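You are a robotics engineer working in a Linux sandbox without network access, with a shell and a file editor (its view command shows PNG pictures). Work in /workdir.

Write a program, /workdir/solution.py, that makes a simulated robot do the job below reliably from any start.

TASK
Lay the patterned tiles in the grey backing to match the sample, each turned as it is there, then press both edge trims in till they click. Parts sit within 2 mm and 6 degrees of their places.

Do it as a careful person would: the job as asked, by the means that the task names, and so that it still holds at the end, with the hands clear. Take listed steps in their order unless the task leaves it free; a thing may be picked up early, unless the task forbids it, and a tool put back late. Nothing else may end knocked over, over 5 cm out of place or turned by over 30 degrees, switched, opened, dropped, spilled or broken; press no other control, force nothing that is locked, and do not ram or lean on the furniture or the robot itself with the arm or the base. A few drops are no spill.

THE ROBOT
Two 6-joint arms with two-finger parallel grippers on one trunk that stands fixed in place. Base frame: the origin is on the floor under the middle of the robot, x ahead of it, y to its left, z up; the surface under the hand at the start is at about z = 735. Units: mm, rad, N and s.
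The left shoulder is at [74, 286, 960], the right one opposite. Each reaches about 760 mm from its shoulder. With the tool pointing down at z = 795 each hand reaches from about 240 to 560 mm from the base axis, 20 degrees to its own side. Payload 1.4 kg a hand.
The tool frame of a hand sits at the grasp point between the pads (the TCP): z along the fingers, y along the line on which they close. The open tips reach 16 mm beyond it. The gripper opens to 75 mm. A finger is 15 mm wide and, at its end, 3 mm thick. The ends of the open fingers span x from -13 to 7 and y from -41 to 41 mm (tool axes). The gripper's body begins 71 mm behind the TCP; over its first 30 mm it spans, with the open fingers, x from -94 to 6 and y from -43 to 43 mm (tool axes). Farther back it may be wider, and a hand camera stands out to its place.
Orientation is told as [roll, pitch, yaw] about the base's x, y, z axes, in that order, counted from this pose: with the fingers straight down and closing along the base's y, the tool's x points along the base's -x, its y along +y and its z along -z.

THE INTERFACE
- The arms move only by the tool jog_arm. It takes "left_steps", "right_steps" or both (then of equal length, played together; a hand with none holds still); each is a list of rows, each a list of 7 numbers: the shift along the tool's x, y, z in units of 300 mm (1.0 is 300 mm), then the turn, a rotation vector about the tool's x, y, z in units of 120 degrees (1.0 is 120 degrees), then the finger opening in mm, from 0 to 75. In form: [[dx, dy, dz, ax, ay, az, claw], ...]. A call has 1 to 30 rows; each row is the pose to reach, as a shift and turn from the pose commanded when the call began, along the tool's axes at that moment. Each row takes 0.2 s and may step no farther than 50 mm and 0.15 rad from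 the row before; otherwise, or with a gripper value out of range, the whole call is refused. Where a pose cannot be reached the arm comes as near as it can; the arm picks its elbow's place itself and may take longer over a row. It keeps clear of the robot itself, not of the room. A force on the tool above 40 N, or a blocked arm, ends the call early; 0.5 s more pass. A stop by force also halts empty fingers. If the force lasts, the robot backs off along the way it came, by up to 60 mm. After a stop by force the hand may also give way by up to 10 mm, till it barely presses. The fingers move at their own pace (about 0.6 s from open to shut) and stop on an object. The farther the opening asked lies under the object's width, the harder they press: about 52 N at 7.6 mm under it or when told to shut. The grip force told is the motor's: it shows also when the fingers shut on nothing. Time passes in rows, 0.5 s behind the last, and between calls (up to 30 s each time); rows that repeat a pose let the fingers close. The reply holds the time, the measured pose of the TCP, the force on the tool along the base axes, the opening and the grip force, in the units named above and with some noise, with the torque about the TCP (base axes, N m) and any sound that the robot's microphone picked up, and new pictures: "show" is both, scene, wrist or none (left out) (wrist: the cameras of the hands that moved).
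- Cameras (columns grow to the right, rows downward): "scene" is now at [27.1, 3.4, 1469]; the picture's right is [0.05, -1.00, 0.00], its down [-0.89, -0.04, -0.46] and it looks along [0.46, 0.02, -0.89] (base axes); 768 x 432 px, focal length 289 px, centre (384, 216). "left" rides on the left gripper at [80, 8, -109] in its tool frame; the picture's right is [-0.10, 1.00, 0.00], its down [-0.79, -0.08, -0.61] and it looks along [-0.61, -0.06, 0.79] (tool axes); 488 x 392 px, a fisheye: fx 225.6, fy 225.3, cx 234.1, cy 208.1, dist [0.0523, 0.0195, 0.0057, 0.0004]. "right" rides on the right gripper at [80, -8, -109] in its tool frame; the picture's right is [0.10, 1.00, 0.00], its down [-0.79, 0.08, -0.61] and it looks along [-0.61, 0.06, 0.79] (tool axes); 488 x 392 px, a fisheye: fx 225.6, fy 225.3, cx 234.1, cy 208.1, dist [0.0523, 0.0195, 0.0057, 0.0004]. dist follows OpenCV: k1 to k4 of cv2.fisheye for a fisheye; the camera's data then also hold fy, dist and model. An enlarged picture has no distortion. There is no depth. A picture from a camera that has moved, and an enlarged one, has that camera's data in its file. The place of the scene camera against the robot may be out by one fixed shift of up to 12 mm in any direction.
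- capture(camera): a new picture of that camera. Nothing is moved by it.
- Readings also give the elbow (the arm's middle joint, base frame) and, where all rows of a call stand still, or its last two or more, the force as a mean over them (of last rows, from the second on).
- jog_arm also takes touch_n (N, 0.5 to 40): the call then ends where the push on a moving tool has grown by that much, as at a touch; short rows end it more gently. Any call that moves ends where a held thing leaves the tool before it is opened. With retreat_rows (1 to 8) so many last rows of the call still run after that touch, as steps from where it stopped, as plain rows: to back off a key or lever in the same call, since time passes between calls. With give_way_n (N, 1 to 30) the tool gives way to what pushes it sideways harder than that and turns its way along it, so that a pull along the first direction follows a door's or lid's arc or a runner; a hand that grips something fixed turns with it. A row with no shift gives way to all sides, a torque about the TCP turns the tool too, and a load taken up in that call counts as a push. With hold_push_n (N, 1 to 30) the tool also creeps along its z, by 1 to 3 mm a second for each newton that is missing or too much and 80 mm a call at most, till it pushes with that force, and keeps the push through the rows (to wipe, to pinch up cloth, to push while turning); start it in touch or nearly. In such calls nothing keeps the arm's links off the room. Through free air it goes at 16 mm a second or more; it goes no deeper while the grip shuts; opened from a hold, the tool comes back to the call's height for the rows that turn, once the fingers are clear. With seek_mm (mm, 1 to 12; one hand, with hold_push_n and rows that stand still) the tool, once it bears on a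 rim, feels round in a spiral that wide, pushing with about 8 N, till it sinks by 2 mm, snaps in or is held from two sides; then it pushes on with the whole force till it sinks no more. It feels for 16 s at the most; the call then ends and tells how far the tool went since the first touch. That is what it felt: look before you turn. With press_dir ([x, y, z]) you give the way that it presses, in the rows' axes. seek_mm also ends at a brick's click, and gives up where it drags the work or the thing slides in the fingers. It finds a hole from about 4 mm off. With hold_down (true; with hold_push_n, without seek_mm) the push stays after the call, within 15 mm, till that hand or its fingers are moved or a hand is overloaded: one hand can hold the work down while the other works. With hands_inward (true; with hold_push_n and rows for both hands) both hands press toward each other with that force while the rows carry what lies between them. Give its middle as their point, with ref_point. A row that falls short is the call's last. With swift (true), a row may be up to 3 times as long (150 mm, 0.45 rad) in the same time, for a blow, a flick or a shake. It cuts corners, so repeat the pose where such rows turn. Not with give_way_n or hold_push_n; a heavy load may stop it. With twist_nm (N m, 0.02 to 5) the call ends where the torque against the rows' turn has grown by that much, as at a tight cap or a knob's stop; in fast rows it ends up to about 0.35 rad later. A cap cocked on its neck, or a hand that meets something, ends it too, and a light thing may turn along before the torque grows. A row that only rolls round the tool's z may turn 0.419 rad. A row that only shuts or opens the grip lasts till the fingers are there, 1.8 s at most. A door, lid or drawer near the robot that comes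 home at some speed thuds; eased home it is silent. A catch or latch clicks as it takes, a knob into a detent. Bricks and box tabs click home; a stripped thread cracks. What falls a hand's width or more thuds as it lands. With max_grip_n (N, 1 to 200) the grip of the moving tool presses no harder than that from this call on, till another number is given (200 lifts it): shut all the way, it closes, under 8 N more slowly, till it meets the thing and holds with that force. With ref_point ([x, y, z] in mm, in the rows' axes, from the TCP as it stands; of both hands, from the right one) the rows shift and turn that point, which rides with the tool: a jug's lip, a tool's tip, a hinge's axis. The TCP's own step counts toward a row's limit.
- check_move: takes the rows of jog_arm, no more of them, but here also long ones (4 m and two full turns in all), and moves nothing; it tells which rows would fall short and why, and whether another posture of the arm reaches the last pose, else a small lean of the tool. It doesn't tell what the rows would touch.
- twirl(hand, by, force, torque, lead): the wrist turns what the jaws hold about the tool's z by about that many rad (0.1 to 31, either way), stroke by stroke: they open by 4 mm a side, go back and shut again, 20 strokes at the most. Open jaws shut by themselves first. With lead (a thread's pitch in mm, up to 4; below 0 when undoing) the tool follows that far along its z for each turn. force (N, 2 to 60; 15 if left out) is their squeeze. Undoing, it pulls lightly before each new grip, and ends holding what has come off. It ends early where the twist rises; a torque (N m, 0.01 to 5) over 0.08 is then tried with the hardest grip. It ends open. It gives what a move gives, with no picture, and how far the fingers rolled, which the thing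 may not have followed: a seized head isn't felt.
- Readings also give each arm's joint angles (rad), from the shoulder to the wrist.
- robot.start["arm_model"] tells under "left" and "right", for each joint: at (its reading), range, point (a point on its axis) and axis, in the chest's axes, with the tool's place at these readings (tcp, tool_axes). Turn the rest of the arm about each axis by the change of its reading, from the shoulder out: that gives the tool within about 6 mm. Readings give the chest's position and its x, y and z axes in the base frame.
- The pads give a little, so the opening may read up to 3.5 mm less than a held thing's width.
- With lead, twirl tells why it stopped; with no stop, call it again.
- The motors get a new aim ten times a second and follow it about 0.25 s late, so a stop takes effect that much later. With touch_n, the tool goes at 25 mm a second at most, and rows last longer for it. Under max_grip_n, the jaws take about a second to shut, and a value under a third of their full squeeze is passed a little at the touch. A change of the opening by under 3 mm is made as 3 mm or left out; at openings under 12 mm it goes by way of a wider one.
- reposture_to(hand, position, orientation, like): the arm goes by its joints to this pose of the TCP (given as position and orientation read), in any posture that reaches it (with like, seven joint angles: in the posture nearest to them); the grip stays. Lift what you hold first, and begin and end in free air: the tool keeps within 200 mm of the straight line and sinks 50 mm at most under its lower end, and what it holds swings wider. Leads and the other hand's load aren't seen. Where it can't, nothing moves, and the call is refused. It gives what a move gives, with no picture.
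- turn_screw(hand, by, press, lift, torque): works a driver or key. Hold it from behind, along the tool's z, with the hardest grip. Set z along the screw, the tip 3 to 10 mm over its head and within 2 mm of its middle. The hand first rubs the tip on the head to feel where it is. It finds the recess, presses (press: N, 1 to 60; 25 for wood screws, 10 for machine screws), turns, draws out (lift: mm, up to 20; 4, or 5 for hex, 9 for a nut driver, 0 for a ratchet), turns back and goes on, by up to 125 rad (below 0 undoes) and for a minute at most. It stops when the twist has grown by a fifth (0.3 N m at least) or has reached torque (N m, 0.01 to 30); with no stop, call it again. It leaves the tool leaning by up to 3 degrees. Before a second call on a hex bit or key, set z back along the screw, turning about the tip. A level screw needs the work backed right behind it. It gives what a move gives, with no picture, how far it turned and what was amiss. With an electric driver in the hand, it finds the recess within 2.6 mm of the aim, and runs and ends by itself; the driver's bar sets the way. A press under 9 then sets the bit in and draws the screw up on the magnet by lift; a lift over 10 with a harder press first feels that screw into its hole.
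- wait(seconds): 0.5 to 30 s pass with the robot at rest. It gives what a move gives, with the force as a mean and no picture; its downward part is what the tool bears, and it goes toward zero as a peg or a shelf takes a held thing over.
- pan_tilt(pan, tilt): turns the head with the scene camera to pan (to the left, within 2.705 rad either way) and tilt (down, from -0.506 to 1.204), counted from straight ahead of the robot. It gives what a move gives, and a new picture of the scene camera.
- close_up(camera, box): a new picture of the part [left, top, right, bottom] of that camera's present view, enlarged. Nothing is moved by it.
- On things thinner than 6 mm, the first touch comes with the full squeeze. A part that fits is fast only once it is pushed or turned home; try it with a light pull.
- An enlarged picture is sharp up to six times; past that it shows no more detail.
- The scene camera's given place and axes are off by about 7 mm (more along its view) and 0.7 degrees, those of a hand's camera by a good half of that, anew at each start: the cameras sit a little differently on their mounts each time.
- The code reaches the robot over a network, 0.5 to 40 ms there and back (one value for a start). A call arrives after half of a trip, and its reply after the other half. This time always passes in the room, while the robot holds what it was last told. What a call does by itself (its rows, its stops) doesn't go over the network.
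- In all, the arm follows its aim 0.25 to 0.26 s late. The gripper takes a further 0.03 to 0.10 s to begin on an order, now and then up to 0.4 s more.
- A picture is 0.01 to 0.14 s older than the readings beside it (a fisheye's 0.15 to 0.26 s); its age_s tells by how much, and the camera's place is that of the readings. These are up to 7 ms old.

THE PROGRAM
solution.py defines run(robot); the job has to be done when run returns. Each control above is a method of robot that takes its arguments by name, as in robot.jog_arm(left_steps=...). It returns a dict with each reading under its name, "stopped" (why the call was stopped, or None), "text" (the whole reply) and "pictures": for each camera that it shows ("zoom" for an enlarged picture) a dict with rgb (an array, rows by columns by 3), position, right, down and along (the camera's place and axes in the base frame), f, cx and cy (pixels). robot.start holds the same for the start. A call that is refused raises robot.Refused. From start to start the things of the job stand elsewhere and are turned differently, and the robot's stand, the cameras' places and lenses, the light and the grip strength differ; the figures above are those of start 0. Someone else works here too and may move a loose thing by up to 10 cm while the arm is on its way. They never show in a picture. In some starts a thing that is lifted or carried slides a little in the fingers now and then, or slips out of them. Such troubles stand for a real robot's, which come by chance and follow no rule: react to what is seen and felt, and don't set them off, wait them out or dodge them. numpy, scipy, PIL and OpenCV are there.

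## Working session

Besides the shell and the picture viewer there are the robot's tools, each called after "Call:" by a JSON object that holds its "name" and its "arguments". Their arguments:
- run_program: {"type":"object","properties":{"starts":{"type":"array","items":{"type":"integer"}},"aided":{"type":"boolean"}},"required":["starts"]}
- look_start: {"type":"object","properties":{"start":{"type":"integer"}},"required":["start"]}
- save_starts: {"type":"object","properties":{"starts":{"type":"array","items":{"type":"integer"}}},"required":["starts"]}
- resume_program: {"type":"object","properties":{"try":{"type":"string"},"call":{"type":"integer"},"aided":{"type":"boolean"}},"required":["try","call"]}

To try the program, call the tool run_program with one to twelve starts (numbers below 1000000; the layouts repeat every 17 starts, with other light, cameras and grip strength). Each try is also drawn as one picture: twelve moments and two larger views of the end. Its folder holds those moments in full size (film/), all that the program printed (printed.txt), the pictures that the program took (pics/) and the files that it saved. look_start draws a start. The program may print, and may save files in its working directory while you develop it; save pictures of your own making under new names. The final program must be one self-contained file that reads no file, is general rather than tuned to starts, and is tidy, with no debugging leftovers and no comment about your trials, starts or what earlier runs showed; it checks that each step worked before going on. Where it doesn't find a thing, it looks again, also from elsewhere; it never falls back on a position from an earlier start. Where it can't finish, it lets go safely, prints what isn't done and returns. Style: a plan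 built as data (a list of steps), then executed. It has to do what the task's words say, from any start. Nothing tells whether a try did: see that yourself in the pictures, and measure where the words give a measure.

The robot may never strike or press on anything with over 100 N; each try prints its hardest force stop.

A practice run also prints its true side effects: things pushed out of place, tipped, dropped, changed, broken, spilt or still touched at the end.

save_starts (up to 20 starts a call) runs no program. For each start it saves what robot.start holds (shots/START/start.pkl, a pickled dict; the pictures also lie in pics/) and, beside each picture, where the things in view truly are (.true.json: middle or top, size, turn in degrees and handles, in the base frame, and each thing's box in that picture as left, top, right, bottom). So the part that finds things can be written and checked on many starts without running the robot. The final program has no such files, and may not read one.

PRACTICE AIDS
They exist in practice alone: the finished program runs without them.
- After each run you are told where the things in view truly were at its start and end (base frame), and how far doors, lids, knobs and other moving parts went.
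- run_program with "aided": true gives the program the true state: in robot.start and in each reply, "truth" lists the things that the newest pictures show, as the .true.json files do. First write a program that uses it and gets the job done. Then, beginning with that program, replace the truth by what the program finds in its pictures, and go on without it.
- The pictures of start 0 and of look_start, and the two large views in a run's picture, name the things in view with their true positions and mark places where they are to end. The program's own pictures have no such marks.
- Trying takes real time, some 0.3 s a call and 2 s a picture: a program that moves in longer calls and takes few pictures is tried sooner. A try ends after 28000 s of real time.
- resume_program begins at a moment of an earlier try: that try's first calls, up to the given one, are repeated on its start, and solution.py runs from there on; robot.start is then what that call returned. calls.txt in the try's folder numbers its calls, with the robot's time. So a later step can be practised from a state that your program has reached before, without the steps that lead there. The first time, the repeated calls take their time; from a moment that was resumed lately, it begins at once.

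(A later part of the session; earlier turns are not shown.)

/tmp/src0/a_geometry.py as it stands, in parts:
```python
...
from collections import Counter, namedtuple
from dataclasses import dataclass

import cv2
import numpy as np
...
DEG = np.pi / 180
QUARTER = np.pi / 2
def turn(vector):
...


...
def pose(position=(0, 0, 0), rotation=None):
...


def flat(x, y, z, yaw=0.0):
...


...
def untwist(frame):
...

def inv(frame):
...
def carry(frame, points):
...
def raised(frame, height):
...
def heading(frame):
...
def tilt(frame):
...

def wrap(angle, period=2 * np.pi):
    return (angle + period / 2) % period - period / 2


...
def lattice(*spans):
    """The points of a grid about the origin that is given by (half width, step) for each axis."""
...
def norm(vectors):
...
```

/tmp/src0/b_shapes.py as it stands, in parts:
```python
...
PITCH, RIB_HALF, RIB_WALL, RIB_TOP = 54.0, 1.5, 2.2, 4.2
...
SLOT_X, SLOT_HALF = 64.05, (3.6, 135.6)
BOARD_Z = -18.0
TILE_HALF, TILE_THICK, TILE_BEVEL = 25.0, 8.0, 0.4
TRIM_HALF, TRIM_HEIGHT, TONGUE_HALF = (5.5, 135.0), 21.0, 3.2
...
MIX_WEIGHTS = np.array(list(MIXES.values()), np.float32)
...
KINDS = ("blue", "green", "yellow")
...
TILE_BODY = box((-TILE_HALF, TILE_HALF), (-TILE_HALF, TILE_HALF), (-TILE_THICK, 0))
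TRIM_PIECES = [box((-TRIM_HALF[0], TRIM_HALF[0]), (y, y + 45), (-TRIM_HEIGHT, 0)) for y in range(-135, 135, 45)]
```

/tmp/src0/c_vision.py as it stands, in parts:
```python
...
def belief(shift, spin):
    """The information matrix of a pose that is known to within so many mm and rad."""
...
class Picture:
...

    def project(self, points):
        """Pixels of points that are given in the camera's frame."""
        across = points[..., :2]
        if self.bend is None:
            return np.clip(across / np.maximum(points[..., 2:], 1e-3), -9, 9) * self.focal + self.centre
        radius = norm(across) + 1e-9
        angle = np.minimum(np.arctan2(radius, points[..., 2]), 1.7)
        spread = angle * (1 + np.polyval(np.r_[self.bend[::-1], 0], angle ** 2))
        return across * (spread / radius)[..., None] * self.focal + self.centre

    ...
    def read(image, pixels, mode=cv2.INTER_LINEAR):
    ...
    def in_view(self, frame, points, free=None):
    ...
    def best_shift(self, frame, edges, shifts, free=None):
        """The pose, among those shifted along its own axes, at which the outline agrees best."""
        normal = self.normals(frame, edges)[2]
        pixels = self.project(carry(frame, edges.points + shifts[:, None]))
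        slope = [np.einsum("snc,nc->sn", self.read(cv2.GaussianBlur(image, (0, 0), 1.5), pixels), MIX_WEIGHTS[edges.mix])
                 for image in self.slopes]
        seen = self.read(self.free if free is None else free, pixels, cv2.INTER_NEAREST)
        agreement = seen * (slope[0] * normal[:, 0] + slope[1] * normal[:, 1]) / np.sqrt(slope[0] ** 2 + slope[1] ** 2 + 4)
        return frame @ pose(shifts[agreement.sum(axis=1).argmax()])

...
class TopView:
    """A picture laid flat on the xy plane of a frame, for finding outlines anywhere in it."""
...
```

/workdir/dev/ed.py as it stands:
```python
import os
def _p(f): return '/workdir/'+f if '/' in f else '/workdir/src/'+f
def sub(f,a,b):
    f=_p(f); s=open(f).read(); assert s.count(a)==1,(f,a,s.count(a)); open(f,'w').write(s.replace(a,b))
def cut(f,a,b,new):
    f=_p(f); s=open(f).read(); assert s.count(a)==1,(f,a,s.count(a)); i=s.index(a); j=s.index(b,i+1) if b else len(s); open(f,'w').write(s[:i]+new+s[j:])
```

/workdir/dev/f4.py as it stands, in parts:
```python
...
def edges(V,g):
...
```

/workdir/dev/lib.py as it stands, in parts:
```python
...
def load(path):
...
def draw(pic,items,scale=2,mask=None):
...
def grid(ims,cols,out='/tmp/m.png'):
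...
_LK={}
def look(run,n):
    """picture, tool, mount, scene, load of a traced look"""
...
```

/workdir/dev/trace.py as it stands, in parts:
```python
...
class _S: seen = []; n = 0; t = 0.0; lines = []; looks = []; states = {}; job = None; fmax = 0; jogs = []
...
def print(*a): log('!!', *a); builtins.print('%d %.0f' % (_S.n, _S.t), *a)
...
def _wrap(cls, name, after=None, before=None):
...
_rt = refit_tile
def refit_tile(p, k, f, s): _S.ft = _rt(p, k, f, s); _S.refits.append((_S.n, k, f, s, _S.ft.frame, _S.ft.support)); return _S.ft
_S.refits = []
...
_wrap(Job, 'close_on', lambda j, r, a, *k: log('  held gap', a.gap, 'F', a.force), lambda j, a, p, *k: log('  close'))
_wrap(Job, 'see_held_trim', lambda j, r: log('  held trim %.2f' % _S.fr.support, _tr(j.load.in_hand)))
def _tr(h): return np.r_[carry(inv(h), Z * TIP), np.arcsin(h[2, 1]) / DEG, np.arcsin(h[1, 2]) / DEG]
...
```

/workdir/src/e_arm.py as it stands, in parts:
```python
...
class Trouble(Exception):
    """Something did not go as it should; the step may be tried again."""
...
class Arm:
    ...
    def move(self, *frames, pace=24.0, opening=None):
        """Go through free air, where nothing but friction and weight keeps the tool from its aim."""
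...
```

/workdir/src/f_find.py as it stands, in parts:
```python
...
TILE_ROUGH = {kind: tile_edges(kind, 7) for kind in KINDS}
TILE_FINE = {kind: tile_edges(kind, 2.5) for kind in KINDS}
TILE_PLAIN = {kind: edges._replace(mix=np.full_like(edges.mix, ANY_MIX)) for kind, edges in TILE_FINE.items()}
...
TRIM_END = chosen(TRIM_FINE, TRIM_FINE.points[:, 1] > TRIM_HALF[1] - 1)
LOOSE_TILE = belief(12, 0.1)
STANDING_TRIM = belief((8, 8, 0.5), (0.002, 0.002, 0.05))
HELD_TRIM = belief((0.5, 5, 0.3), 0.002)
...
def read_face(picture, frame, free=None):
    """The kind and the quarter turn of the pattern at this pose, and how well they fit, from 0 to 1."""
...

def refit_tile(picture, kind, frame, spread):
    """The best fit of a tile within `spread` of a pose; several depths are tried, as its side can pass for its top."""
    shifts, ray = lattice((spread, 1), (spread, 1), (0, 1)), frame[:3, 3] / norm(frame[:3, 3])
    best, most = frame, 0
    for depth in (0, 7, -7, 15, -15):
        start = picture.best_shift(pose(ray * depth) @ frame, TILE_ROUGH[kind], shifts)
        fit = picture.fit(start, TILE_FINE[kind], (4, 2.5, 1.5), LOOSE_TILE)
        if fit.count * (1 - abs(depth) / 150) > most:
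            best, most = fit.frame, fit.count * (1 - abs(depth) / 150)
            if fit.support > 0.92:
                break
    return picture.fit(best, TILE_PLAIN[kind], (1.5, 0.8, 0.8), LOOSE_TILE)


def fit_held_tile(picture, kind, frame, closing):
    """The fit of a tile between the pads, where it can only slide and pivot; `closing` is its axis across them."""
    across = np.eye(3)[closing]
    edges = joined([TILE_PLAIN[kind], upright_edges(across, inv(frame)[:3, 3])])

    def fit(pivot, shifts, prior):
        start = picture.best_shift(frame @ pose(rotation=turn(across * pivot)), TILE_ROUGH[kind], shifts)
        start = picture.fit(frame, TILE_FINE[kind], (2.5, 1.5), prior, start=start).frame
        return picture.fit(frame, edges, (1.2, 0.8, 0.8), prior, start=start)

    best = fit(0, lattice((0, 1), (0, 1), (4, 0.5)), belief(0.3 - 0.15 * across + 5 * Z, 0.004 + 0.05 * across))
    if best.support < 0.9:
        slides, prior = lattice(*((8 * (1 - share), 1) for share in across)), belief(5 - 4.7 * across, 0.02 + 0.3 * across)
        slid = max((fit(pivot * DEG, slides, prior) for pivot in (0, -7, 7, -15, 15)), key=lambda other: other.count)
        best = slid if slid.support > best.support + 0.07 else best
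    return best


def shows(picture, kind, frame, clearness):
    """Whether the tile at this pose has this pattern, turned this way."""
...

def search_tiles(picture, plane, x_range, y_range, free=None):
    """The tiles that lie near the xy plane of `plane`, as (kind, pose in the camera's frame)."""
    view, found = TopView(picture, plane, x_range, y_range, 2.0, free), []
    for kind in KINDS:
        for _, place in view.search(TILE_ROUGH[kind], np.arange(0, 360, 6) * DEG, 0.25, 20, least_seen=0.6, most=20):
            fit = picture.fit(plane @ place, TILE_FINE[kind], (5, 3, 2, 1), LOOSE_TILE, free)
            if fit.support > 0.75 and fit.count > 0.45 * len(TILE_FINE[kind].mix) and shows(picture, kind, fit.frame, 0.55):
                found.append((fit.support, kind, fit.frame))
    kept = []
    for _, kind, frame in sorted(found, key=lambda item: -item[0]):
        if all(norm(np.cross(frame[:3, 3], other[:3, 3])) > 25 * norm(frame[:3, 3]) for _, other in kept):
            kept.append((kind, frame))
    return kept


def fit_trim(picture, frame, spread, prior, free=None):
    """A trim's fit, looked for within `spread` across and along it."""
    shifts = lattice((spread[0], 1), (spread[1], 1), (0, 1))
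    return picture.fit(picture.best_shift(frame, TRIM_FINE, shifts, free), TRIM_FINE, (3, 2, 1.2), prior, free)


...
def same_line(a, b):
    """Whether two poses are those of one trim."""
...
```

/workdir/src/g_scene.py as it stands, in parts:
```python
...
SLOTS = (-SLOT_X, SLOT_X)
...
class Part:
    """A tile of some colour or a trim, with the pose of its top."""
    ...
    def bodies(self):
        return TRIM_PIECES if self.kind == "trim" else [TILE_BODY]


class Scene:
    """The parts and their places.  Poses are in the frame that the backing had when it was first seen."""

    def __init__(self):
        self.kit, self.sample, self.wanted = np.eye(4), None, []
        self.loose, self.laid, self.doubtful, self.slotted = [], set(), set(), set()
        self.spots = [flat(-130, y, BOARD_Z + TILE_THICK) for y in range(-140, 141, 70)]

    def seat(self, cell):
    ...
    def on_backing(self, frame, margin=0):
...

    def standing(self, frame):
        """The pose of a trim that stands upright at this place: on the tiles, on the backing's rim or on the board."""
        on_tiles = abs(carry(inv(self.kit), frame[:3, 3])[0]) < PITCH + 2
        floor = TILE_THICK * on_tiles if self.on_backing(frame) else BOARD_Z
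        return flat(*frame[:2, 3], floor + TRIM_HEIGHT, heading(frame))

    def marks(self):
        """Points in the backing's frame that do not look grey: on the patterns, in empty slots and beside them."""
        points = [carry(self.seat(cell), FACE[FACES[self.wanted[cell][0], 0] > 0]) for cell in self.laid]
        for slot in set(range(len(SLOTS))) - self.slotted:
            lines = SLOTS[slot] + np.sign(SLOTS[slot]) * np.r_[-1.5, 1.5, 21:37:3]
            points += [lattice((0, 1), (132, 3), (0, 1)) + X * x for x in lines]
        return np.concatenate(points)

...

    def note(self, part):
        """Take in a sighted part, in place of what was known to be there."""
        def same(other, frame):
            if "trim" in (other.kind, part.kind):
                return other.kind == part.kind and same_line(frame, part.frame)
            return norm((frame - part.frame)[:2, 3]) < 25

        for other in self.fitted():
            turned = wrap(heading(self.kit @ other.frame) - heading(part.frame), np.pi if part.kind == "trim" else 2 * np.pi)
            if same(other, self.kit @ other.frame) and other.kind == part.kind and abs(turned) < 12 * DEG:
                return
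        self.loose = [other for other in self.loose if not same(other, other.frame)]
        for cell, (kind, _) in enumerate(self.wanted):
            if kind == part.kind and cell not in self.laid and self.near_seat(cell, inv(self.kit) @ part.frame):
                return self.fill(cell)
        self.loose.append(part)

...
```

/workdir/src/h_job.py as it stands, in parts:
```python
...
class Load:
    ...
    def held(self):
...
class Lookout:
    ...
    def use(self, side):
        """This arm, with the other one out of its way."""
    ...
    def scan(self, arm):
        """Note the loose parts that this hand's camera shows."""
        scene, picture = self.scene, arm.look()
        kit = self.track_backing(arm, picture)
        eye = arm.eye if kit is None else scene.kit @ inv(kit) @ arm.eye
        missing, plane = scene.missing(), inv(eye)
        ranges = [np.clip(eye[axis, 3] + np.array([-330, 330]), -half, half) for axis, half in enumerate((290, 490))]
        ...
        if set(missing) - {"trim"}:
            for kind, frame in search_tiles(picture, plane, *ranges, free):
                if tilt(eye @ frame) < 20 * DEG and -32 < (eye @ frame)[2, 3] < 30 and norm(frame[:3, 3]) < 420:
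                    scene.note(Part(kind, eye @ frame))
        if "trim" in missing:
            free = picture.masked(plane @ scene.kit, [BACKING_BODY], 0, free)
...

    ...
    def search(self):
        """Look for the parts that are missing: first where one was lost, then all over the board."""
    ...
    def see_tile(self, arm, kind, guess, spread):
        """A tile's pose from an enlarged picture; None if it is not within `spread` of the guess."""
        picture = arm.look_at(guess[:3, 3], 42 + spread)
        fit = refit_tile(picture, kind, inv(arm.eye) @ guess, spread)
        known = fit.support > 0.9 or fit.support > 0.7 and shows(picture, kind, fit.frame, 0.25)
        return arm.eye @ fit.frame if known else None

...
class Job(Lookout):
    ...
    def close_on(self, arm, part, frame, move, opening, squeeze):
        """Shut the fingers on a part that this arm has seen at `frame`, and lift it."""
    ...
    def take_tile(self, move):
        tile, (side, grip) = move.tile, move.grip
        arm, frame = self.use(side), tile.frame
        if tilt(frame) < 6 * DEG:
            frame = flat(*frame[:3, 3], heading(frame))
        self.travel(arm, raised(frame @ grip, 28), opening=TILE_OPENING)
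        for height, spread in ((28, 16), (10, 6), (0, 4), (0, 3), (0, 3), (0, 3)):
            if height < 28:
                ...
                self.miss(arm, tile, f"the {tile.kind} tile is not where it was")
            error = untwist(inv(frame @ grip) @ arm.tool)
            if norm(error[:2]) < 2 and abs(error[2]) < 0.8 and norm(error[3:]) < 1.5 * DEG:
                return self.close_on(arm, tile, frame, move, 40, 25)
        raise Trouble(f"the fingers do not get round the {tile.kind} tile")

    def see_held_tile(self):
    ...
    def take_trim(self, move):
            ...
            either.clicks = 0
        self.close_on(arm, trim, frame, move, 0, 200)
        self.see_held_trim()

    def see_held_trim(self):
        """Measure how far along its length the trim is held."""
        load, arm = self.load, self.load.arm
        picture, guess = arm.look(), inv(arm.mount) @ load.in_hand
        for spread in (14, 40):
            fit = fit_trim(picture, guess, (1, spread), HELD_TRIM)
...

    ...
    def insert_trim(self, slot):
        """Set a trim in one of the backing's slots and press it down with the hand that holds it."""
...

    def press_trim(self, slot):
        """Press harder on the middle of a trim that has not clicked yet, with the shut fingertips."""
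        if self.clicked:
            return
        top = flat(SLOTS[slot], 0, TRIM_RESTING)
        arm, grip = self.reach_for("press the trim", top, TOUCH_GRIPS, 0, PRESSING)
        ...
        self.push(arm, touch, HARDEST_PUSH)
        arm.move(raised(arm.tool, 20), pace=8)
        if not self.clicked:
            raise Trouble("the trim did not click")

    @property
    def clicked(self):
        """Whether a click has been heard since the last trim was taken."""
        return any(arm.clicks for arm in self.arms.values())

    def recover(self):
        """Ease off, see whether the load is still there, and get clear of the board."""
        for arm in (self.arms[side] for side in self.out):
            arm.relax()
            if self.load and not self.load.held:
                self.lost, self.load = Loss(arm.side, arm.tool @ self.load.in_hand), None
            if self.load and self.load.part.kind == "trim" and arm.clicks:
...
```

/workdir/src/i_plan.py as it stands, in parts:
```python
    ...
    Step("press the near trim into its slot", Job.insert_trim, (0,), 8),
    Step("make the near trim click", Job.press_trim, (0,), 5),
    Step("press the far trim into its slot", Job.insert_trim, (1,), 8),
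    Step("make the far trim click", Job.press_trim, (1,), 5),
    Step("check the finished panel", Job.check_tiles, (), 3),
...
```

```bash
cd /workdir; cat dev/lib.py dev/show.py; ls runs/019_start63/pics | sed -n '1,3p'; ls runs/019_start63/pics | wc -l
```

```text
import glob as _g, pickle, json, time, sys
from PIL import Image
for _f in sorted(_g.glob('/workdir/src/*.py')): exec(compile(open(_f).read(),_f,'exec'))
np.set_printoptions(precision=2,suppress=True,linewidth=200)
def load(path):
    d=json.load(open(path+'.json')); d['rgb']=np.array(Image.open(path+'.png').convert('RGB')); return d
def truth(s):
    T={}
    for c in ['scene','left','right']:
        for t in json.load(open(f'/workdir/shots/{s}/pics/000_{c}.true.json'))['things']: T[(t['name'],tuple(t['centre']))]=t
    return list(T.values())
def draw(pic,items,scale=2,mask=None):
    im=np.clip(pic.rgb,0,255).astype(np.uint8).copy()
    if mask is not None: im[mask==0]=im[mask==0]//2+np.array([0,0,90],np.uint8)
    im=cv2.resize(im,None,fx=scale,fy=scale,interpolation=cv2.INTER_CUBIC)
    for T,P,c in items:
        for u in pic.project(carry(T,P)): cv2.circle(im,tuple(np.round(((u+.5)*scale-.5)*8).astype(int).tolist()),8,c,-1,cv2.LINE_AA,3)
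    return im
def grid(ims,cols,out='/tmp/m.png'):
    h=max(i.shape[0] for i in ims); w=max(i.shape[1] for i in ims); W=np.zeros((h*((len(ims)+cols-1)//cols),w*cols,3),np.uint8)
    for k,i in enumerate(ims): W[k//cols*h:k//cols*h+i.shape[0],k%cols*w:k%cols*w+i.shape[1]]=i
    Image.fromarray(W).save(out)
def plot(series,w=300,h=240,title=''):
    im=np.full((h,w,3),255,np.uint8); xs=np.concatenate([np.array(x,float) for x,y in series]); ys=np.concatenate([np.array(y,float) for x,y in series])
    fx=lambda x:10+(w-20)*(np.array(x)-xs.min())/(np.ptp(xs)+1e-9); fy=lambda y:h-10-(h-30)*(np.array(y)-ys.min())/(np.ptp(ys)+1e-9)
    for k,(x,y) in enumerate(series):
        c=[(200,0,0),(0,0,200),(0,150,0),(150,100,0)][k%4]; P=np.c_[fx(x),fy(y)].astype(np.int32); cv2.polylines(im,[P],False,c,1,cv2.LINE_AA)
        for p in P: cv2.circle(im,tuple(p.tolist()),2,c,-1)
    cv2.putText(im,'%s x%.0f..%.0f y%.1f..%.1f'%(title,xs.min(),xs.max(),ys.min(),ys.max()),(4,14),0,.42,(0,0,0),1,cv2.LINE_AA); return im
_LK={}
def look(run,n):
    """picture, tool, mount, scene, load of a traced look"""
    if run not in _LK: _LK[run]={l[0]:(*l,f) for l,f in zip(pickle.load(open(f'/workdir/runs/{run}/trace.pkl','rb'))[0],sorted((f for f in _g.glob(f'/workdir/runs/{run}/pics/*.png') if '/000_' not in f),key=lambda f:int(f.split('/')[-1].split('_')[0])))}
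    _,side,tool,mount,gap,sd,ld=_LK[run][n][:7]
    p=Picture(load(_LK[run][n][-1][:-4])); p.whole=p.free; p.free=p.masked(inv(mount),hand_bodies(gap))
    sc=Scene(); vars(sc).update(sd); sc.loose=[Part(*x) for x in sd['loose']]
    return p,tool,mount,sc,ld
U=np.repeat([1,DEG],3)
exec(open('dev/lib.py').read())
run=sys.argv[1]; ims=[]
for n in sys.argv[3:]:
    p,tool,mount,sc,ld=look(run,int(n)); im=np.clip(p.rgb,0,255).astype(np.uint8); s=520/im.shape[1]; im=cv2.resize(im,None,fx=s,fy=s,interpolation=cv2.INTER_AREA if s<1 else cv2.INTER_CUBIC); cv2.putText(im,n,(5,20),0,.7,(255,0,0),2); ims.append(im)
grid(ims,int(sys.argv[2]))
000_left.json
000_left.png
000_right.json
324
```

```bash
cd /workdir; python dev/show.py 019_start63 2 407 421 && cp /tmp/m.png /tmp/a.png; python - <<'EOF'
exec(open('dev/lib.py').read())
ims=[]
for run,n in (('019_start54',128),('019_start54',179),('019_start65',361),('019_start65',364),('019_start65',374),('019_start65',391)):
    try: p=look(run,n)[0]
    except KeyError: print(run,n,[k for k in _LK[run] if abs(k-n)<6]); continue
    im=np.clip(p.rgb,0,255).astype(np.uint8); s=440/im.shape[1]; im=cv2.resize(im,None,fx=s,fy=s,interpolation=cv2.INTER_AREA if s<1 else cv2.INTER_CUBIC); cv2.putText(im,str(n),(5,20),0,.7,(255,0,0),2); ims.append(im)
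grid(ims,3,'/tmp/b.png')
EOF
```

```text
(no output)
```

View /tmp/a.png

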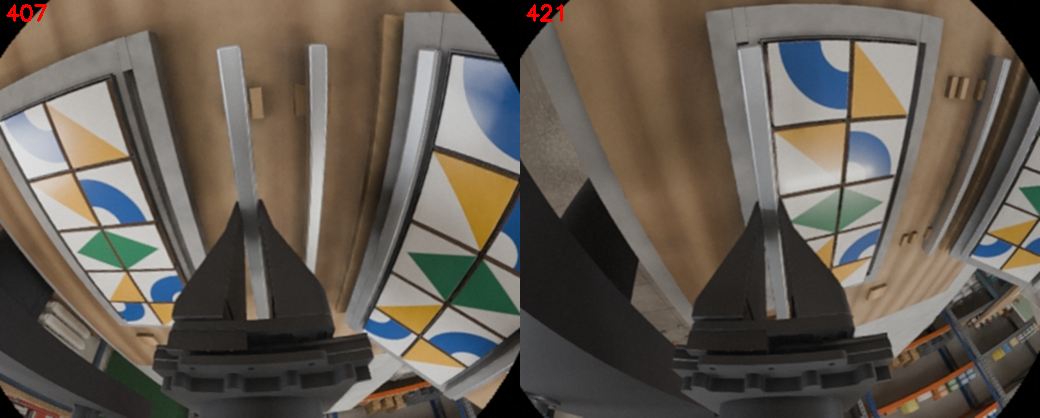

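View /tmp/b.png

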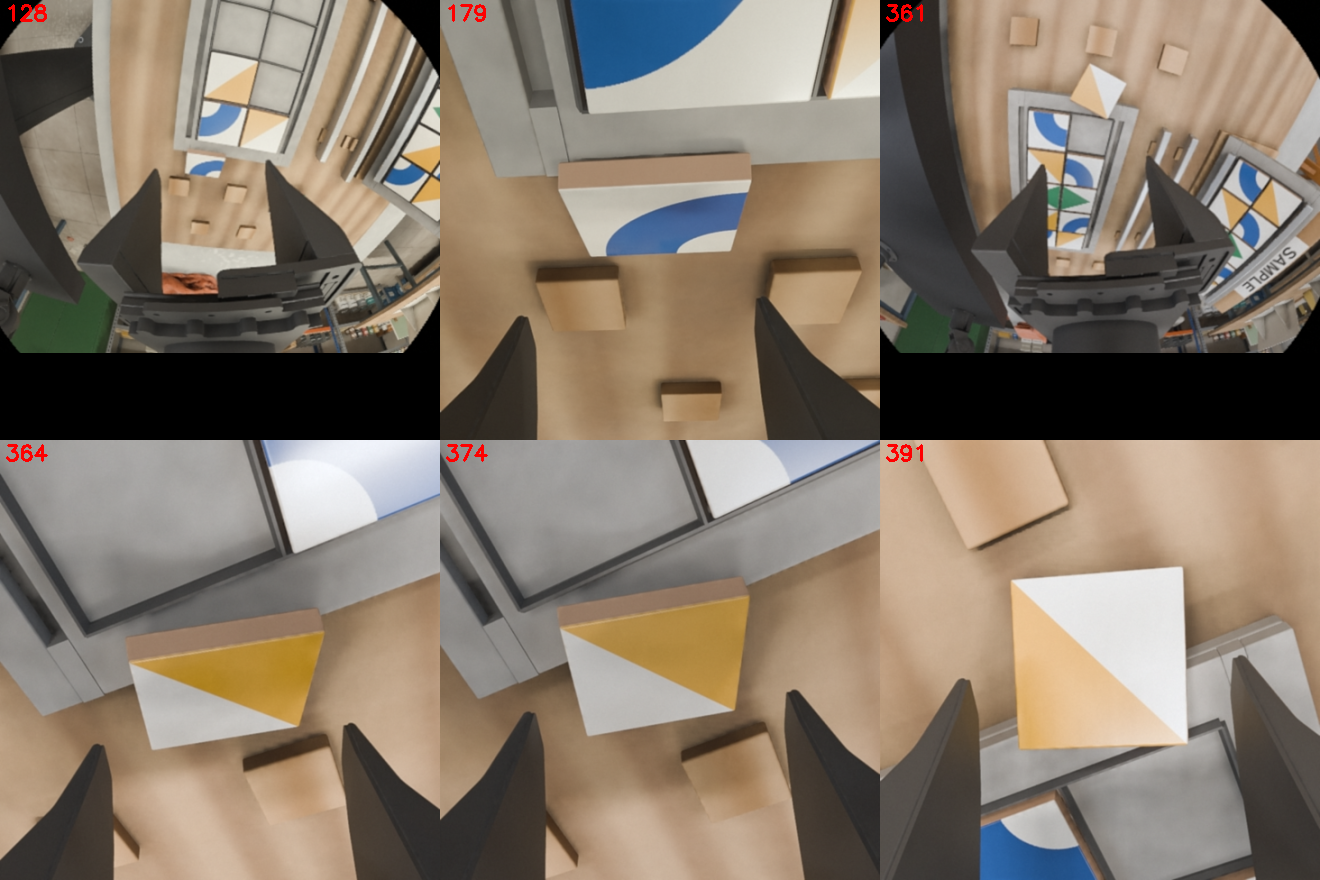

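```bash
cd /workdir; cat > /tmp/t1.py <<'EOF'
exec(open('dev/lib.py').read())
for run,kind,true,rng in (('019_start54','blue',(-38,-173,0),(123,176)),('019_start65','yellow',(27,167,3),(356,390))):
    look(run,[k for k in range(1,20) if k][1]) if 0 else None
    try: look(run,-1)
    except KeyError: pass
    for n in [k for k in _LK[run] if rng[0]<=k<=rng[1]]:
        p,tool,mount,sc,ld=look(run,n)
        if p.bend is None: continue
        eye=tool@mount; plane=inv(eye); true=np.array(true,float)
        if not p.in_view(plane,true[None])[0]: continue
        view=TopView(p,plane,(true[0]-70,true[0]+70),(true[1]-70,true[1]+70),2.0)
        out=[]
        for s,place in view.search(TILE_ROUGH[kind],np.arange(0,360,6)*DEG,0.1,20,least_seen=0.6,most=20):
            if norm(place[:2,3]-true[:2])<16:
                fit=p.fit(plane@place,TILE_FINE[kind],(5,3,2,1),LOOSE_TILE)
                rf=read_face(p,plane@place); r2=read_face(p,fit.frame)
                out.append('s%.2f yaw%.0f face %s%d %.2f | sup %.2f face %s%d %.2f tilt %.0f'%(s,heading(place)/DEG,str(rf[0])[0],rf[1],rf[2],fit.support,str(r2[0])[0],r2[1],r2[2],tilt(eye@fit.frame)/DEG))
        print(n,(eye[:3,3]-true).round(),out[:1])
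EOF
python /tmp/t1.py
```

```text
128 [-16. 143. 242.] ['s0.59 yaw90 face b0 0.38 | sup 0.42 face b2 0.35 tilt 0']
130 [-76.  73. 238.] ['s0.72 yaw90 face b0 0.65 | sup 0.52 face b0 0.57 tilt 4']
132 [-45.   9. 239.] ['s0.88 yaw90 face b0 0.87 | sup 0.63 face b0 0.74 tilt 3']
134 [-106.  308.  256.] ['s0.47 yaw-132 face b0 0.79 | sup 0.23 face b0 0.76 tilt 1']
138 [ 34. 309. 253.] ['s0.49 yaw-126 face b0 0.79 | sup 0.44 face b0 0.65 tilt 4']
146 [-166.  240.  256.] ['s0.57 yaw66 face b0 0.43 | sup 0.36 face b2 0.53 tilt 4']
148 [-170.  470.  252.] ['s0.40 yaw-6 face y1 0.46 | sup 0.56 face y1 0.46 tilt 2']
150 [-27. 240. 255.] ['s0.52 yaw84 face b2 0.26 | sup 0.36 face b2 0.37 tilt 4']
154 [ -9. 264. 255.] ['s0.50 yaw-144 face b0 0.62 | sup 0.32 face b0 0.59 tilt 4']
159 [-120.   19.  256.] ['s0.80 yaw84 face b0 0.83 | sup 0.50 face b0 0.69 tilt 5']
161 [-107. -195.  258.] ['s0.83 yaw84 face b0 0.97 | sup 0.53 face b0 0.91 tilt 3']
163 [-53. -39. 255.] ['s0.91 yaw90 face b0 0.79 | sup 0.75 face b0 0.80 tilt 4']
169 [-173.  108.  258.] ['s0.80 yaw78 face b0 0.70 | sup 0.55 face b0 0.70 tilt 6']
171 [-173. -121.  258.] ['s0.78 yaw84 face b0 0.68 | sup 0.55 face b0 0.65 tilt 5']
173 [-112.   41.  256.] ['s0.76 yaw84 face b0 0.74 | sup 0.53 face b0 0.65 tilt 4']
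175 [ -34. -121.  256.] ['s0.90 yaw90 face b0 0.99 | sup 0.88 face b0 0.98 tilt 9']
361 [-19.  47. 246.] ['s0.95 yaw-18 face y0 0.96 | sup 0.83 face y0 0.97 tilt 3']
371 [-14.  76. 246.] ['s0.96 yaw-18 face y0 0.96 | sup 0.92 face y0 0.96 tilt 2']
381 [-16.  78. 247.] ['s0.96 yaw-18 face y0 0.95 | sup 0.92 face y0 0.95 tilt 3']
389 [-17.  79. 246.] ['s0.96 yaw-18 face y0 0.95 | sup 0.92 face y0 0.96 tilt 3']
```

```bash
cd /workdir; cat > /tmp/e3.py <<'EOF'
exec(open('dev/ed.py').read())
sub('c_vision.py','''        slope = [np.einsum("snc,nc->sn", self.read(cv2.GaussianBlur(image, (0, 0), 1.5), pixels), MIX_WEIGHTS[edges.mix])
                 for image in self.slopes]
''','''        slope = [np.einsum("snc,nc->sn", self.read(image, pixels), MIX_WEIGHTS[edges.mix]) for image in self.soft_slopes]
''')
sub('c_vision.py','''    def project(self, points):''','''    @cached_property
    def soft_slopes(self):
        return [cv2.GaussianBlur(image, (0, 0), 1.5) for image in self.slopes]

    def project(self, points):''')
sub('a_geometry.py','from dataclasses import dataclass\n','from dataclasses import dataclass\nfrom functools import cached_property\n')
EOF
python /tmp/e3.py; cat > /tmp/t2.py <<'EOF'
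exec(open('dev/lib.py').read())
TIPS=[(0,0,0)]+[turn(Z*a*45*DEG)@X*t*DEG for t in (15,30,45) for a in range(8)]
ims=[]
for run,rng in (('019_start54',(176,500)),('019_start65',(362,500))):
    refits=pickle.load(open(f'/workdir/runs/{run}/trace.pkl','rb'))[3]
    for n,kind,g,spread,res,sup in refits:
        if not rng[0]<=n<=rng[1]: continue
        p,tool,mount,sc,ld=look(run,n); eye=tool@mount; G=eye@g; level=inv(eye)@flat(*G[:3,3],heading(G))
        t0=time.time(); shifts=lattice((spread,2),(spread,2),(0,1)); ray=g[:3,3]/norm(g[:3,3]); R=[]
        for tip,depth in itertools.product(TIPS,(0,10,-10)):
            f=p.best_shift(pose(ray*depth)@level@pose(rotation=turn(tip)),TILE_ROUGH[kind],shifts)
            fit=p.fit(f,TILE_FINE[kind],(5,4,2.5,1.5),belief(12,.25))
            R.append((fit.count,fit.support,fit.frame,np.array(tip)/DEG,depth))
        R.sort(key=lambda r:-r[0]); b=R[0]; fit=p.fit(b[2],TILE_PLAIN[kind],(1.5,.8,.8),LOOSE_TILE); F=eye@fit.frame
        print(n,'%.1fs'%(time.time()-t0),[r[0] for r in R[:30:3]],'sup %.2f %.2f'%(b[1],fit.support),F[:3,3].round(1),'tilt %.0f'%(tilt(F)/DEG),F[:2,2].round(2),'face %.2f'%read_face(p,fit.frame)[2])
        im=draw(p,[(fit.frame,TILE_FINE[kind].points,(255,0,0))],1); ims.append(cv2.resize(im,(260,260),interpolation=cv2.INTER_AREA))
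grid(ims,5)
EOF
python /tmp/t2.py
```

```text
179 0.4s [114, 55, 45, 37, 35, 31, 31, 29, 28, 27] sup 1.00 1.00 [ -38.  -177.8    0.6] tilt 24 [ 0.  -0.4] face 0.99
224 0.4s [114, 114, 67, 51, 46, 43, 42, 39, 36, 34] sup 1.00 1.00 [ -37.3 -177.2    0.2] tilt 24 [ 0.   -0.41] face 0.99
281 0.4s [114, 114, 63, 52, 47, 45, 42, 41, 40, 36] sup 1.00 1.00 [ -36.9 -176.7    0. ] tilt 25 [-0.01 -0.42] face 1.00
338 0.4s [114, 114, 114, 62, 52, 45, 42, 41, 40, 38] sup 1.00 1.00 [ -37.1 -176.9    0.2] tilt 25 [-0.01 -0.42] face 0.99
393 0.4s [114, 114, 59, 54, 51, 47, 46, 45, 41, 39] sup 1.00 1.00 [ -37.  -172.7   -0.6] tilt 25 [-0.01 -0.42] face 0.99
403 0.4s [114, 64, 44, 40, 36, 34, 32, 31, 31, 30] sup 1.00 1.00 [ -37.5 -177.2   -0.5] tilt 24 [ 0.   -0.41] face 0.99
448 0.4s [114, 114, 66, 51, 47, 43, 41, 38, 37, 33] sup 1.00 1.00 [ -37.4 -176.7   -0.3] tilt 24 [-0.   -0.41] face 0.99
364 0.3s [106, 106, 106, 65, 62, 46, 43, 39, 38, 36] sup 1.00 0.99 [ 27.4 169.9   2.9] tilt 24 [-0.01  0.41] face 0.98
374 0.3s [106, 106, 106, 106, 77, 66, 45, 44, 43, 41] sup 1.00 0.99 [ 27.6 169.1   3.5] tilt 24 [-0.01  0.41] face 0.99
383 0.3s [103, 103, 103, 103, 103, 103, 103, 103, 103, 103] sup 0.97 0.98 [ 28.3 170.1   2.8] tilt 24 [-0.    0.41] face 0.50
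391 0.4s [106, 106, 106, 106, 106, 106, 106, 106, 106, 106] sup 1.00 0.92 [ 28.2 169.9   2.8] tilt 24 [0.   0.41] face 0.88
399 0.4s [106, 106, 106, 106, 106, 106, 106, 106, 106, 106] sup 1.00 0.99 [ 26.2 170.6   4.3] tilt 25 [-0.    0.42] face 0.78
407 0.4s [106, 106, 106, 106, 106, 106, 106, 80, 66, 62] sup 1.00 1.00 [ 27.8 169.9   2.8] tilt 25 [-0.01  0.42] face 0.95
416 0.4s [106, 106, 106, 106, 106, 79, 69, 50, 47, 46] sup 1.00 0.99 [ 26.9 167.9   4.3] tilt 24 [-0.    0.41] face 0.92
```

View /tmp/m.png

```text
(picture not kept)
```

```bash
cd /workdir; git status 2>/dev/null | head -1; grep -c cached_property src/c_vision.py; for r in runs/018* runs/019*; do grep -h 'take trim\|held trim\|fallen' $r/log.txt | sed -e 's/\[ */[/' | awk -v r=${r#runs/} 'BEGIN{printf "%s:", r} /take trim/{printf " | %s>", $NF} /fallen/{printf "f"} /held trim/{printf " %s(%s)", $7, $5} END{print ""}' | cut -c1-190; done
```

```text
1
018_start33: | 44> 43.6(1.00)f | 38>ff 38.5(0.51) 38.5(0.99) | 44> 43.6(1.00)fffffff
018_start34: | 44> 43.4(0.71)f | 44> 42.5(0.64) 43.3(0.63) | 39> 37.(0.46)ffffffffffffff
018_start39: | 39> 38.3(0.88)f | 38>ff 37.3(0.69) 37.2(0.90) | 59> 59.4(0.95)f | 39> 40.3(0.39) 40.3(0.38) 40.3(0.39) 40.2(0.35) 40.2(0.21) 40.2(0.16) 40.1(0.13) 40.2(0.11)
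018_start41: | 39> 37.9(0.73)f | 44>f 65.3(0.61) 65.4(0.80) | 39> 38.4(0.89)ffffffffffffff
018_start42: | 38> 40.1(0.92)f | 44>ff 32.7(0.43) 42.6(0.48) | 39> 38.3(0.88)ffffff
018_start43: | 44> 42.2(1.00)f | 38>ff 37.(0.46) 36.9(0.88) | 44> 43.1(1.00)f | 38> 38.6(0.73) 38.8(0.68) 39.7(0.53) 38.8(0.55) 39.6(0.53) 38.7(0.64) 39.6(0.55) 38.6(0.66)
018_start52: | 38> 38.4(0.91)f | 44> | 44> 43.3(0.91) 43.5(0.74) | 58> 58.(0.81)ff | 38>fffff | 58>ff
018_start53: | 44> 43.1(0.68)f | 44> 42.8(0.57) 43.7(0.94) | 38> 37.2(0.67)f | 44>ff | 64>ff | 58>ff | 44>ff | 39>ff | 38>ff | 64>f
019_start54:
019_start55: | 39> 38.5(0.80) 39.2(0.90) | 39> 36.9(0.97) 38.(0.94)
019_start56: | 59> 57.7(0.78) 57.8(0.63) | 59> 59.2(0.71) 59.1(0.71)
019_start57: | 38> 36.8(0.71) 37.2(0.48) | 38> 37.4(0.50) 37.8(0.69)
019_start58: | 39> 37.3(0.77) 38.(0.64) | 39> 38.1(0.69) 38.(0.88)
019_start59: | 38> 39.1(0.90) 39.2(0.69) | 39> 36.6(0.78) 37.7(0.45)
019_start60: | 44> 43.6(1.00) 43.8(0.80) | 44> 43.5(1.00) 43.6(0.94)
019_start61: | 44> 43.2(0.85) 25.4(0.69) 43.4(0.92) | 44> 42.5(1.00) 43.(0.94)
019_start62: | 44> 43.6(0.53) 43.8(0.61) | 58> 58.(0.92) 58.(0.32)
019_start63: | 44> 43.(0.85) 26.1(0.70)
019_start64: | 44> 42.8(1.00) 42.8(0.54) | 44> 43.3(0.70) 43.2(0.70)
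019_start65:
```

```bash
cd /workdir; cat > /tmp/e4.py <<'EOF'
exec(open('dev/ed.py').read())
cut('f_find.py','def refit_tile(','def fit_held_tile','''def refit_tile(picture, kind, guess, level, spread):
    """The best fit of a tile within `spread` of the guess, or else leaning any way from the `level` pose there.

    Several depths are tried, as a tile's side can pass for its top.
    """
    ray, shifts = guess[:3, 3] / norm(guess[:3, 3]), lattice((spread, 1), (spread, 1), (0, 1))
    starts = [(guess, depth, 1 - abs(depth) / 150) for depth in (0, 7, -7, 15, -15)]
    starts += [(level @ pose(rotation=turn(lean)), depth, 0.85) for lean in TILE_LEANS for depth in (0, 10, -10)]
    best, most = guess, 0
    for frame, depth, trust in starts:
        start = picture.best_shift(pose(ray * depth) @ frame, TILE_ROUGH[kind], shifts)
        fit = picture.fit(start, TILE_FINE[kind], (4, 4, 2.5, 1.5), belief(12, 0.1 if frame is guess else 0.25))
        if fit.count * trust > most:
            best, most = fit.frame, fit.count * trust
            if fit.support > 0.92:
                break
    return picture.fit(best, TILE_PLAIN[kind], (1.5, 0.8, 0.8), LOOSE_TILE)


''')
sub('f_find.py','LOOSE_TILE = belief(12, 0.1)\n','''TILE_LEANS = [turn(Z * way) @ X * lean * DEG for lean in (15, 30, 45, 60) for way in np.arange(8) * QUARTER / 2]
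LOOSE_TILE = belief(12, 0.1)
''')
cut('f_find.py','def search_tiles(','def fit_trim','''def search_tiles(picture, plane, x_range, y_range, free=None):
    """The tiles near the xy plane of `plane`, as (kind, pose in the camera's frame, whether the fit is a sure one)."""
    view, found = TopView(picture, plane, x_range, y_range, 2.0, free), []
    for kind in KINDS:
        for score, place in view.search(TILE_ROUGH[kind], np.arange(0, 360, 6) * DEG, 0.25, 20, least_seen=0.6, most=20):
            fit = picture.fit(plane @ place, TILE_FINE[kind], (5, 3, 2, 1), LOOSE_TILE, free)
            if fit.support > 0.75 and fit.count > 0.45 * len(TILE_FINE[kind].mix) and shows(picture, kind, fit.frame, 0.55):
                found.append((1 + fit.support, kind, fit.frame, True))
            elif score > 0.55 and shows(picture, kind, plane @ place, 0.35):
                found.append((score, kind, plane @ place, False))
    kept = []
    for _, kind, frame, sure in sorted(found, key=lambda item: -item[0]):
        if all(norm(np.cross(frame[:3, 3], other[:3, 3])) > 25 * norm(frame[:3, 3]) for _, other, _ in kept):
            kept.append((kind, frame, sure))
    return kept


''')
sub('h_job.py','''            for kind, frame in search_tiles(picture, plane, *ranges, free):
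                if tilt(eye @ frame) < 20 * DEG and -32 < (eye @ frame)[2, 3] < 30 and norm(frame[:3, 3]) < 420:
                    scene.note(Part(kind, eye @ frame))
''','''            for kind, frame, sure in search_tiles(picture, plane, *ranges, free):
                if self.lost and kind in missing and not scene.known(Part(kind, eye @ frame)):
                    seen = self.see_tile(arm, kind, arm.eye @ frame, 12)
                    frame, sure = (frame, False) if seen is None else (inv(arm.eye) @ seen, True)
                elif tilt(eye @ frame) > 20 * DEG:
                    continue
                if sure and -32 < (eye @ frame)[2, 3] < 30 and norm(frame[:3, 3]) < 420:
                    scene.note(Part(kind, eye @ frame))
''')
sub('h_job.py','''        fit = refit_tile(picture, kind, inv(arm.eye) @ guess, spread)
''','''        fit = refit_tile(picture, kind, inv(arm.eye) @ guess, inv(arm.eye) @ levelled(guess), spread)
''')
sub('a_geometry.py','''def wrap(angle''','''def levelled(frame):
    return flat(*frame[:3, 3], heading(frame))


def wrap(angle''')
sub('h_job.py','''        arm, frame = self.use(side), tile.frame
        if tilt(frame) < 6 * DEG:
            frame = flat(*frame[:3, 3], heading(frame))
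''','''        arm, frame = self.use(side), levelled(tile.frame) if tilt(tile.frame) < 6 * DEG else tile.frame
''')
sub('h_job.py','''            error = untwist(inv(frame @ grip) @ arm.tool)
''','''            error = untwist(inv(frame @ grip) @ arm.tool)
            if norm(error[3:]) > 15 * DEG:
                tile.frame = frame
                raise Trouble(f"the {tile.kind} tile does not lie as it seemed to")
''')
cut('g_scene.py','    def note(self, part):','        for cell, (kind, _) in enumerate(self.wanted):\n            if kind == part.kind and cell','''    def known(self, part):
        """Whether a sighted part is one that is known to lie just so."""
        fitted = [Part(other.kind, self.kit @ other.frame) for other in self.fitted()]
        return any(part.matches(other) for other in self.loose + fitted)

    def note(self, part):
        """Take in a sighted part, in place of what was known to be there."""
        self.loose = [other for other in self.loose if not part.overlaps(other)]
        if self.known(part):
            return
''')
sub('g_scene.py','''        return TRIM_PIECES if self.kind == "trim" else [TILE_BODY]
''','''        return TRIM_PIECES if self.kind == "trim" else [TILE_BODY]

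    def overlaps(self, other):
        if "trim" in (self.kind, other.kind):
            return self.kind == other.kind and same_line(other.frame, self.frame)
        return norm((self.frame - other.frame)[:2, 3]) < 25

    def matches(self, other):
        turned = wrap(heading(self.frame) - heading(other.frame), np.pi if self.kind == "trim" else 2 * np.pi)
        return self.kind == other.kind and self.overlaps(other) and abs(turned) < 12 * DEG
''')
sub('h_job.py','''    def see_held_trim(self):
        """Measure how far along its length the trim is held."""''','''    def see_held_trim(self, *spreads):
        """Measure how far along its length the trim is held, looking ever farther from where it should be."""''')
sub('h_job.py','for spread in (14, 40):','for spread in spreads:')
sub('h_job.py','''        self.close_on(arm, trim, frame, move, 0, 200)
        self.see_held_trim()''','''        self.close_on(arm, trim, frame, move, 0, 200)
        self.see_held_trim(14, 40)''')
sub('h_job.py','''pace=9)
        self.see_held_trim()''','''pace=9)
        self.see_held_trim(12)''')
cut('h_job.py','    def press_trim(self, slot):','        top = flat(SLOTS','''    def press_trim(self, slot):
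        """Press on the middle of a trim with the shut fingertips, harder than a hand that holds it can."""
''')
sub('h_job.py','''        arm.move(raised(arm.tool, 20), pace=8)
        if not self.clicked:
            raise Trouble("the trim did not click")
''','''        arm.move(raised(arm.tool, 20), pace=8)

    def click_trim(self, slot):
        """See to it that a trim has clicked; one that will not is taken up and set in anew."""
        scene = self.scene
        if slot not in scene.slotted:
            self.insert_trim(slot)
        for _ in range(2):
            if not self.clicked:
                self.press_trim(slot)
        if not self.clicked:
            scene.slotted.remove(slot)
            scene.loose.append(Part("trim", scene.standing(scene.kit @ pose(X * SLOTS[slot]))))
            raise Trouble("the trim did not click")
''')
sub('i_plan.py','Job.press_trim, (0,), 5','Job.click_trim, (0,), 8')
sub('i_plan.py','Job.press_trim, (1,), 5','Job.click_trim, (1,), 8')
cut('g_scene.py','    def standing(self, frame):','    def marks','''    def standing(self, frame):
        """The pose of a trim that stands upright at this place: on the tiles, in a slot, on the rim or on the board."""
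        across = abs(carry(inv(self.kit), frame[:3, 3])[0])
        floor = TILE_THICK if across < PITCH + 2 else -3.0 if abs(across - SLOT_X) < 3 else 0.0
        return flat(*frame[:2, 3], (floor if self.on_backing(frame) else BOARD_Z) + TRIM_HEIGHT, heading(frame))

''')
sub('dev/trace.py','def refit_tile(p, k, f, s): _S.ft = _rt(p, k, f, s);','def refit_tile(p, k, f, l, s): _S.ft = _rt(p, k, f, l, s);')
sub('dev/trace.py',"_wrap(Job, 'see_held_trim', lambda j, r:","_wrap(Job, 'see_held_trim', lambda j, r, *a:")
EOF
python /tmp/e4.py; cat > /tmp/t3.py <<'EOF'
exec(open('dev/lib.py').read())
import glob
bad=0; N=0; T=0
for d in sorted(glob.glob('runs/019*'))+['runs/018_start39','runs/018_start42']:
    run=d[5:]; refits=pickle.load(open(f'{d}/trace.pkl','rb'))[3]
    for k,(n,kind,g,spread,res,sup) in enumerate(refits):
        if sup>0.93 and k%6: continue
        p,tool,mount,sc,ld=look(run,n); eye=tool@mount; t0=time.time()
        fit=refit_tile(p,kind,g,inv(eye)@levelled(eye@g),spread); T=max(T,time.time()-t0); N+=1
        e=untwist(inv(res)@fit.frame)/U
        if norm(e[:3])>0.7 or norm(e[3:])>1: print(run,n,kind,'old %.2f new %.2f'%(sup,fit.support),e.round(1),'tilt %.0f'%(tilt(eye@fit.frame)/DEG))
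print(N,T)
EOF
python /tmp/t3.py
```

```text
019_start54 179 blue old 0.39 new 0.57 [ 15.4   5.9  13.9  -3.6 -15.5   5.2] tilt 27
019_start54 224 blue old 0.44 new 1.00 [-10.7   1.3   2.2   0.6 -29.4  -0.5] tilt 24
019_start54 281 blue old 0.40 new 1.00 [ -0.2   8.8   5.7  -0.6 -11.    0.2] tilt 25
019_start54 338 blue old 0.39 new 1.00 [ -0.2   7.6   7.1   0.2 -13.    0. ] tilt 25
019_start54 393 blue old 0.39 new 1.00 [ -5.6 -17.4 -15.1  -1.6 -13.5  -0.1] tilt 25
019_start54 403 blue old 0.29 new 1.00 [ -3.9  -0.1  -7.6  -0.3 -24.    0.2] tilt 24
019_start54 448 blue old 0.37 new 1.00 [  9.   -3.9  13.6   2.8 -22.9  -2.7] tilt 24
019_start59 356 yellow old 1.00 new 0.79 [-0.8  0.   0.2  0.4 -2.   0.3] tilt 2
019_start64 327 yellow old 0.80 new 0.65 [ 1.1 -0.  -0.2 -0.5  2.2 -0.5] tilt 2
019_start65 364 yellow old 0.41 new 0.99 [ -1.4   2.1   9.5 -22.6  -2.3  -2.5] tilt 24
019_start65 374 yellow old 0.44 new 0.99 [  0.5   2.   -5.  -21.5  -4.3  -2.6] tilt 24
019_start65 383 yellow old 0.50 new 0.97 [  0.2  -6.1 -16.  -22.7  -0.6   0. ] tilt 24
019_start65 391 yellow old 0.68 new 0.92 [-0.6  0.8  1.4 -9.3 -9.4  0.7] tilt 24
019_start65 399 yellow old 0.54 new 0.99 [ -0.6   0.3  13.7 -18.5  -0.   -0.1] tilt 25
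019_start65 407 yellow old 0.42 new 1.00 [ -4.4   1.   11.4 -19.7  -0.9  -0.1] tilt 25
019_start65 416 yellow old 0.45 new 0.99 [  0.3   0.9  -4.2 -24.7  -5.3  -2.1] tilt 24
167 0.8436081409454346
```

```bash
cd /workdir; cat > /tmp/e5.py <<'EOF'
exec(open('dev/ed.py').read())
cut('f_find.py','    ray, shifts = guess[:3, 3] / norm(guess[:3, 3]), lattice((spread, 1), (spread, 1), (0, 1))','    return picture.fit(best, TILE_PLAIN','''    ray, shifts = guess[:3, 3] / norm(guess[:3, 3]), lattice((spread, 1), (spread, 1), (0, 1))
    leaning = [level @ pose(rotation=turn(lean)) for lean in TILE_LEANS]
    best, most = guess, 0
    for frame, depth in itertools.product([guess] + leaning, (0, 7, -7, 15, -15)):
        start = picture.best_shift(pose(ray * depth) @ frame, TILE_ROUGH[kind], shifts)
        if frame is not guess:
            start = picture.fit(start, TILE_FINE[kind], (5, 4), belief(12, 0.25)).frame
        fit = picture.fit(start, TILE_FINE[kind], (4, 2.5, 1.5), LOOSE_TILE)
        merit = fit.count * (1 - abs(depth) / 150) * (1 if frame is guess else 0.85)
        if merit > most:
            best, most = fit.frame, merit
            if fit.support > 0.92:
                break
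''')
EOF
python /tmp/e5.py; python /tmp/t3.py
```

```text
019_start54 179 blue old 0.39 new 1.00 [ -1.5   1.1   1.5  -3.2 -12.1   4.2] tilt 24
019_start54 224 blue old 0.44 new 1.00 [-10.7   1.3   2.2   0.6 -29.4  -0.5] tilt 24
019_start54 281 blue old 0.40 new 1.00 [ -0.2   8.8   5.7  -0.6 -11.    0.2] tilt 25
019_start54 338 blue old 0.39 new 1.00 [ -0.2   7.6   7.1   0.2 -13.    0. ] tilt 25
019_start54 393 blue old 0.39 new 1.00 [ -5.6 -17.4 -15.1  -1.6 -13.5  -0.1] tilt 25
019_start54 403 blue old 0.29 new 1.00 [ -3.9  -0.1  -7.6  -0.3 -24.    0.2] tilt 24
019_start54 448 blue old 0.37 new 1.00 [  9.   -3.9  13.6   2.8 -22.9  -2.7] tilt 24
019_start65 364 yellow old 0.41 new 0.99 [ -1.4   2.1   9.5 -22.6  -2.3  -2.5] tilt 24
019_start65 374 yellow old 0.44 new 0.99 [  0.5   2.   -5.  -21.5  -4.3  -2.6] tilt 24
019_start65 383 yellow old 0.50 new 0.98 [  0.2  -6.2 -16.  -22.7  -0.5  -0. ] tilt 24
019_start65 391 yellow old 0.68 new 0.93 [-0.6  0.7  1.3 -9.  -9.2  0.7] tilt 24
019_start65 399 yellow old 0.54 new 0.99 [ -0.6   0.3  13.7 -18.5  -0.1  -0.1] tilt 25
019_start65 407 yellow old 0.42 new 1.00 [ -4.4   1.   11.4 -19.7  -0.9  -0.1] tilt 25
019_start65 416 yellow old 0.45 new 0.99 [  0.3   0.9  -4.2 -24.7  -5.3  -2.1] tilt 24
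167 1.45554518699646
```

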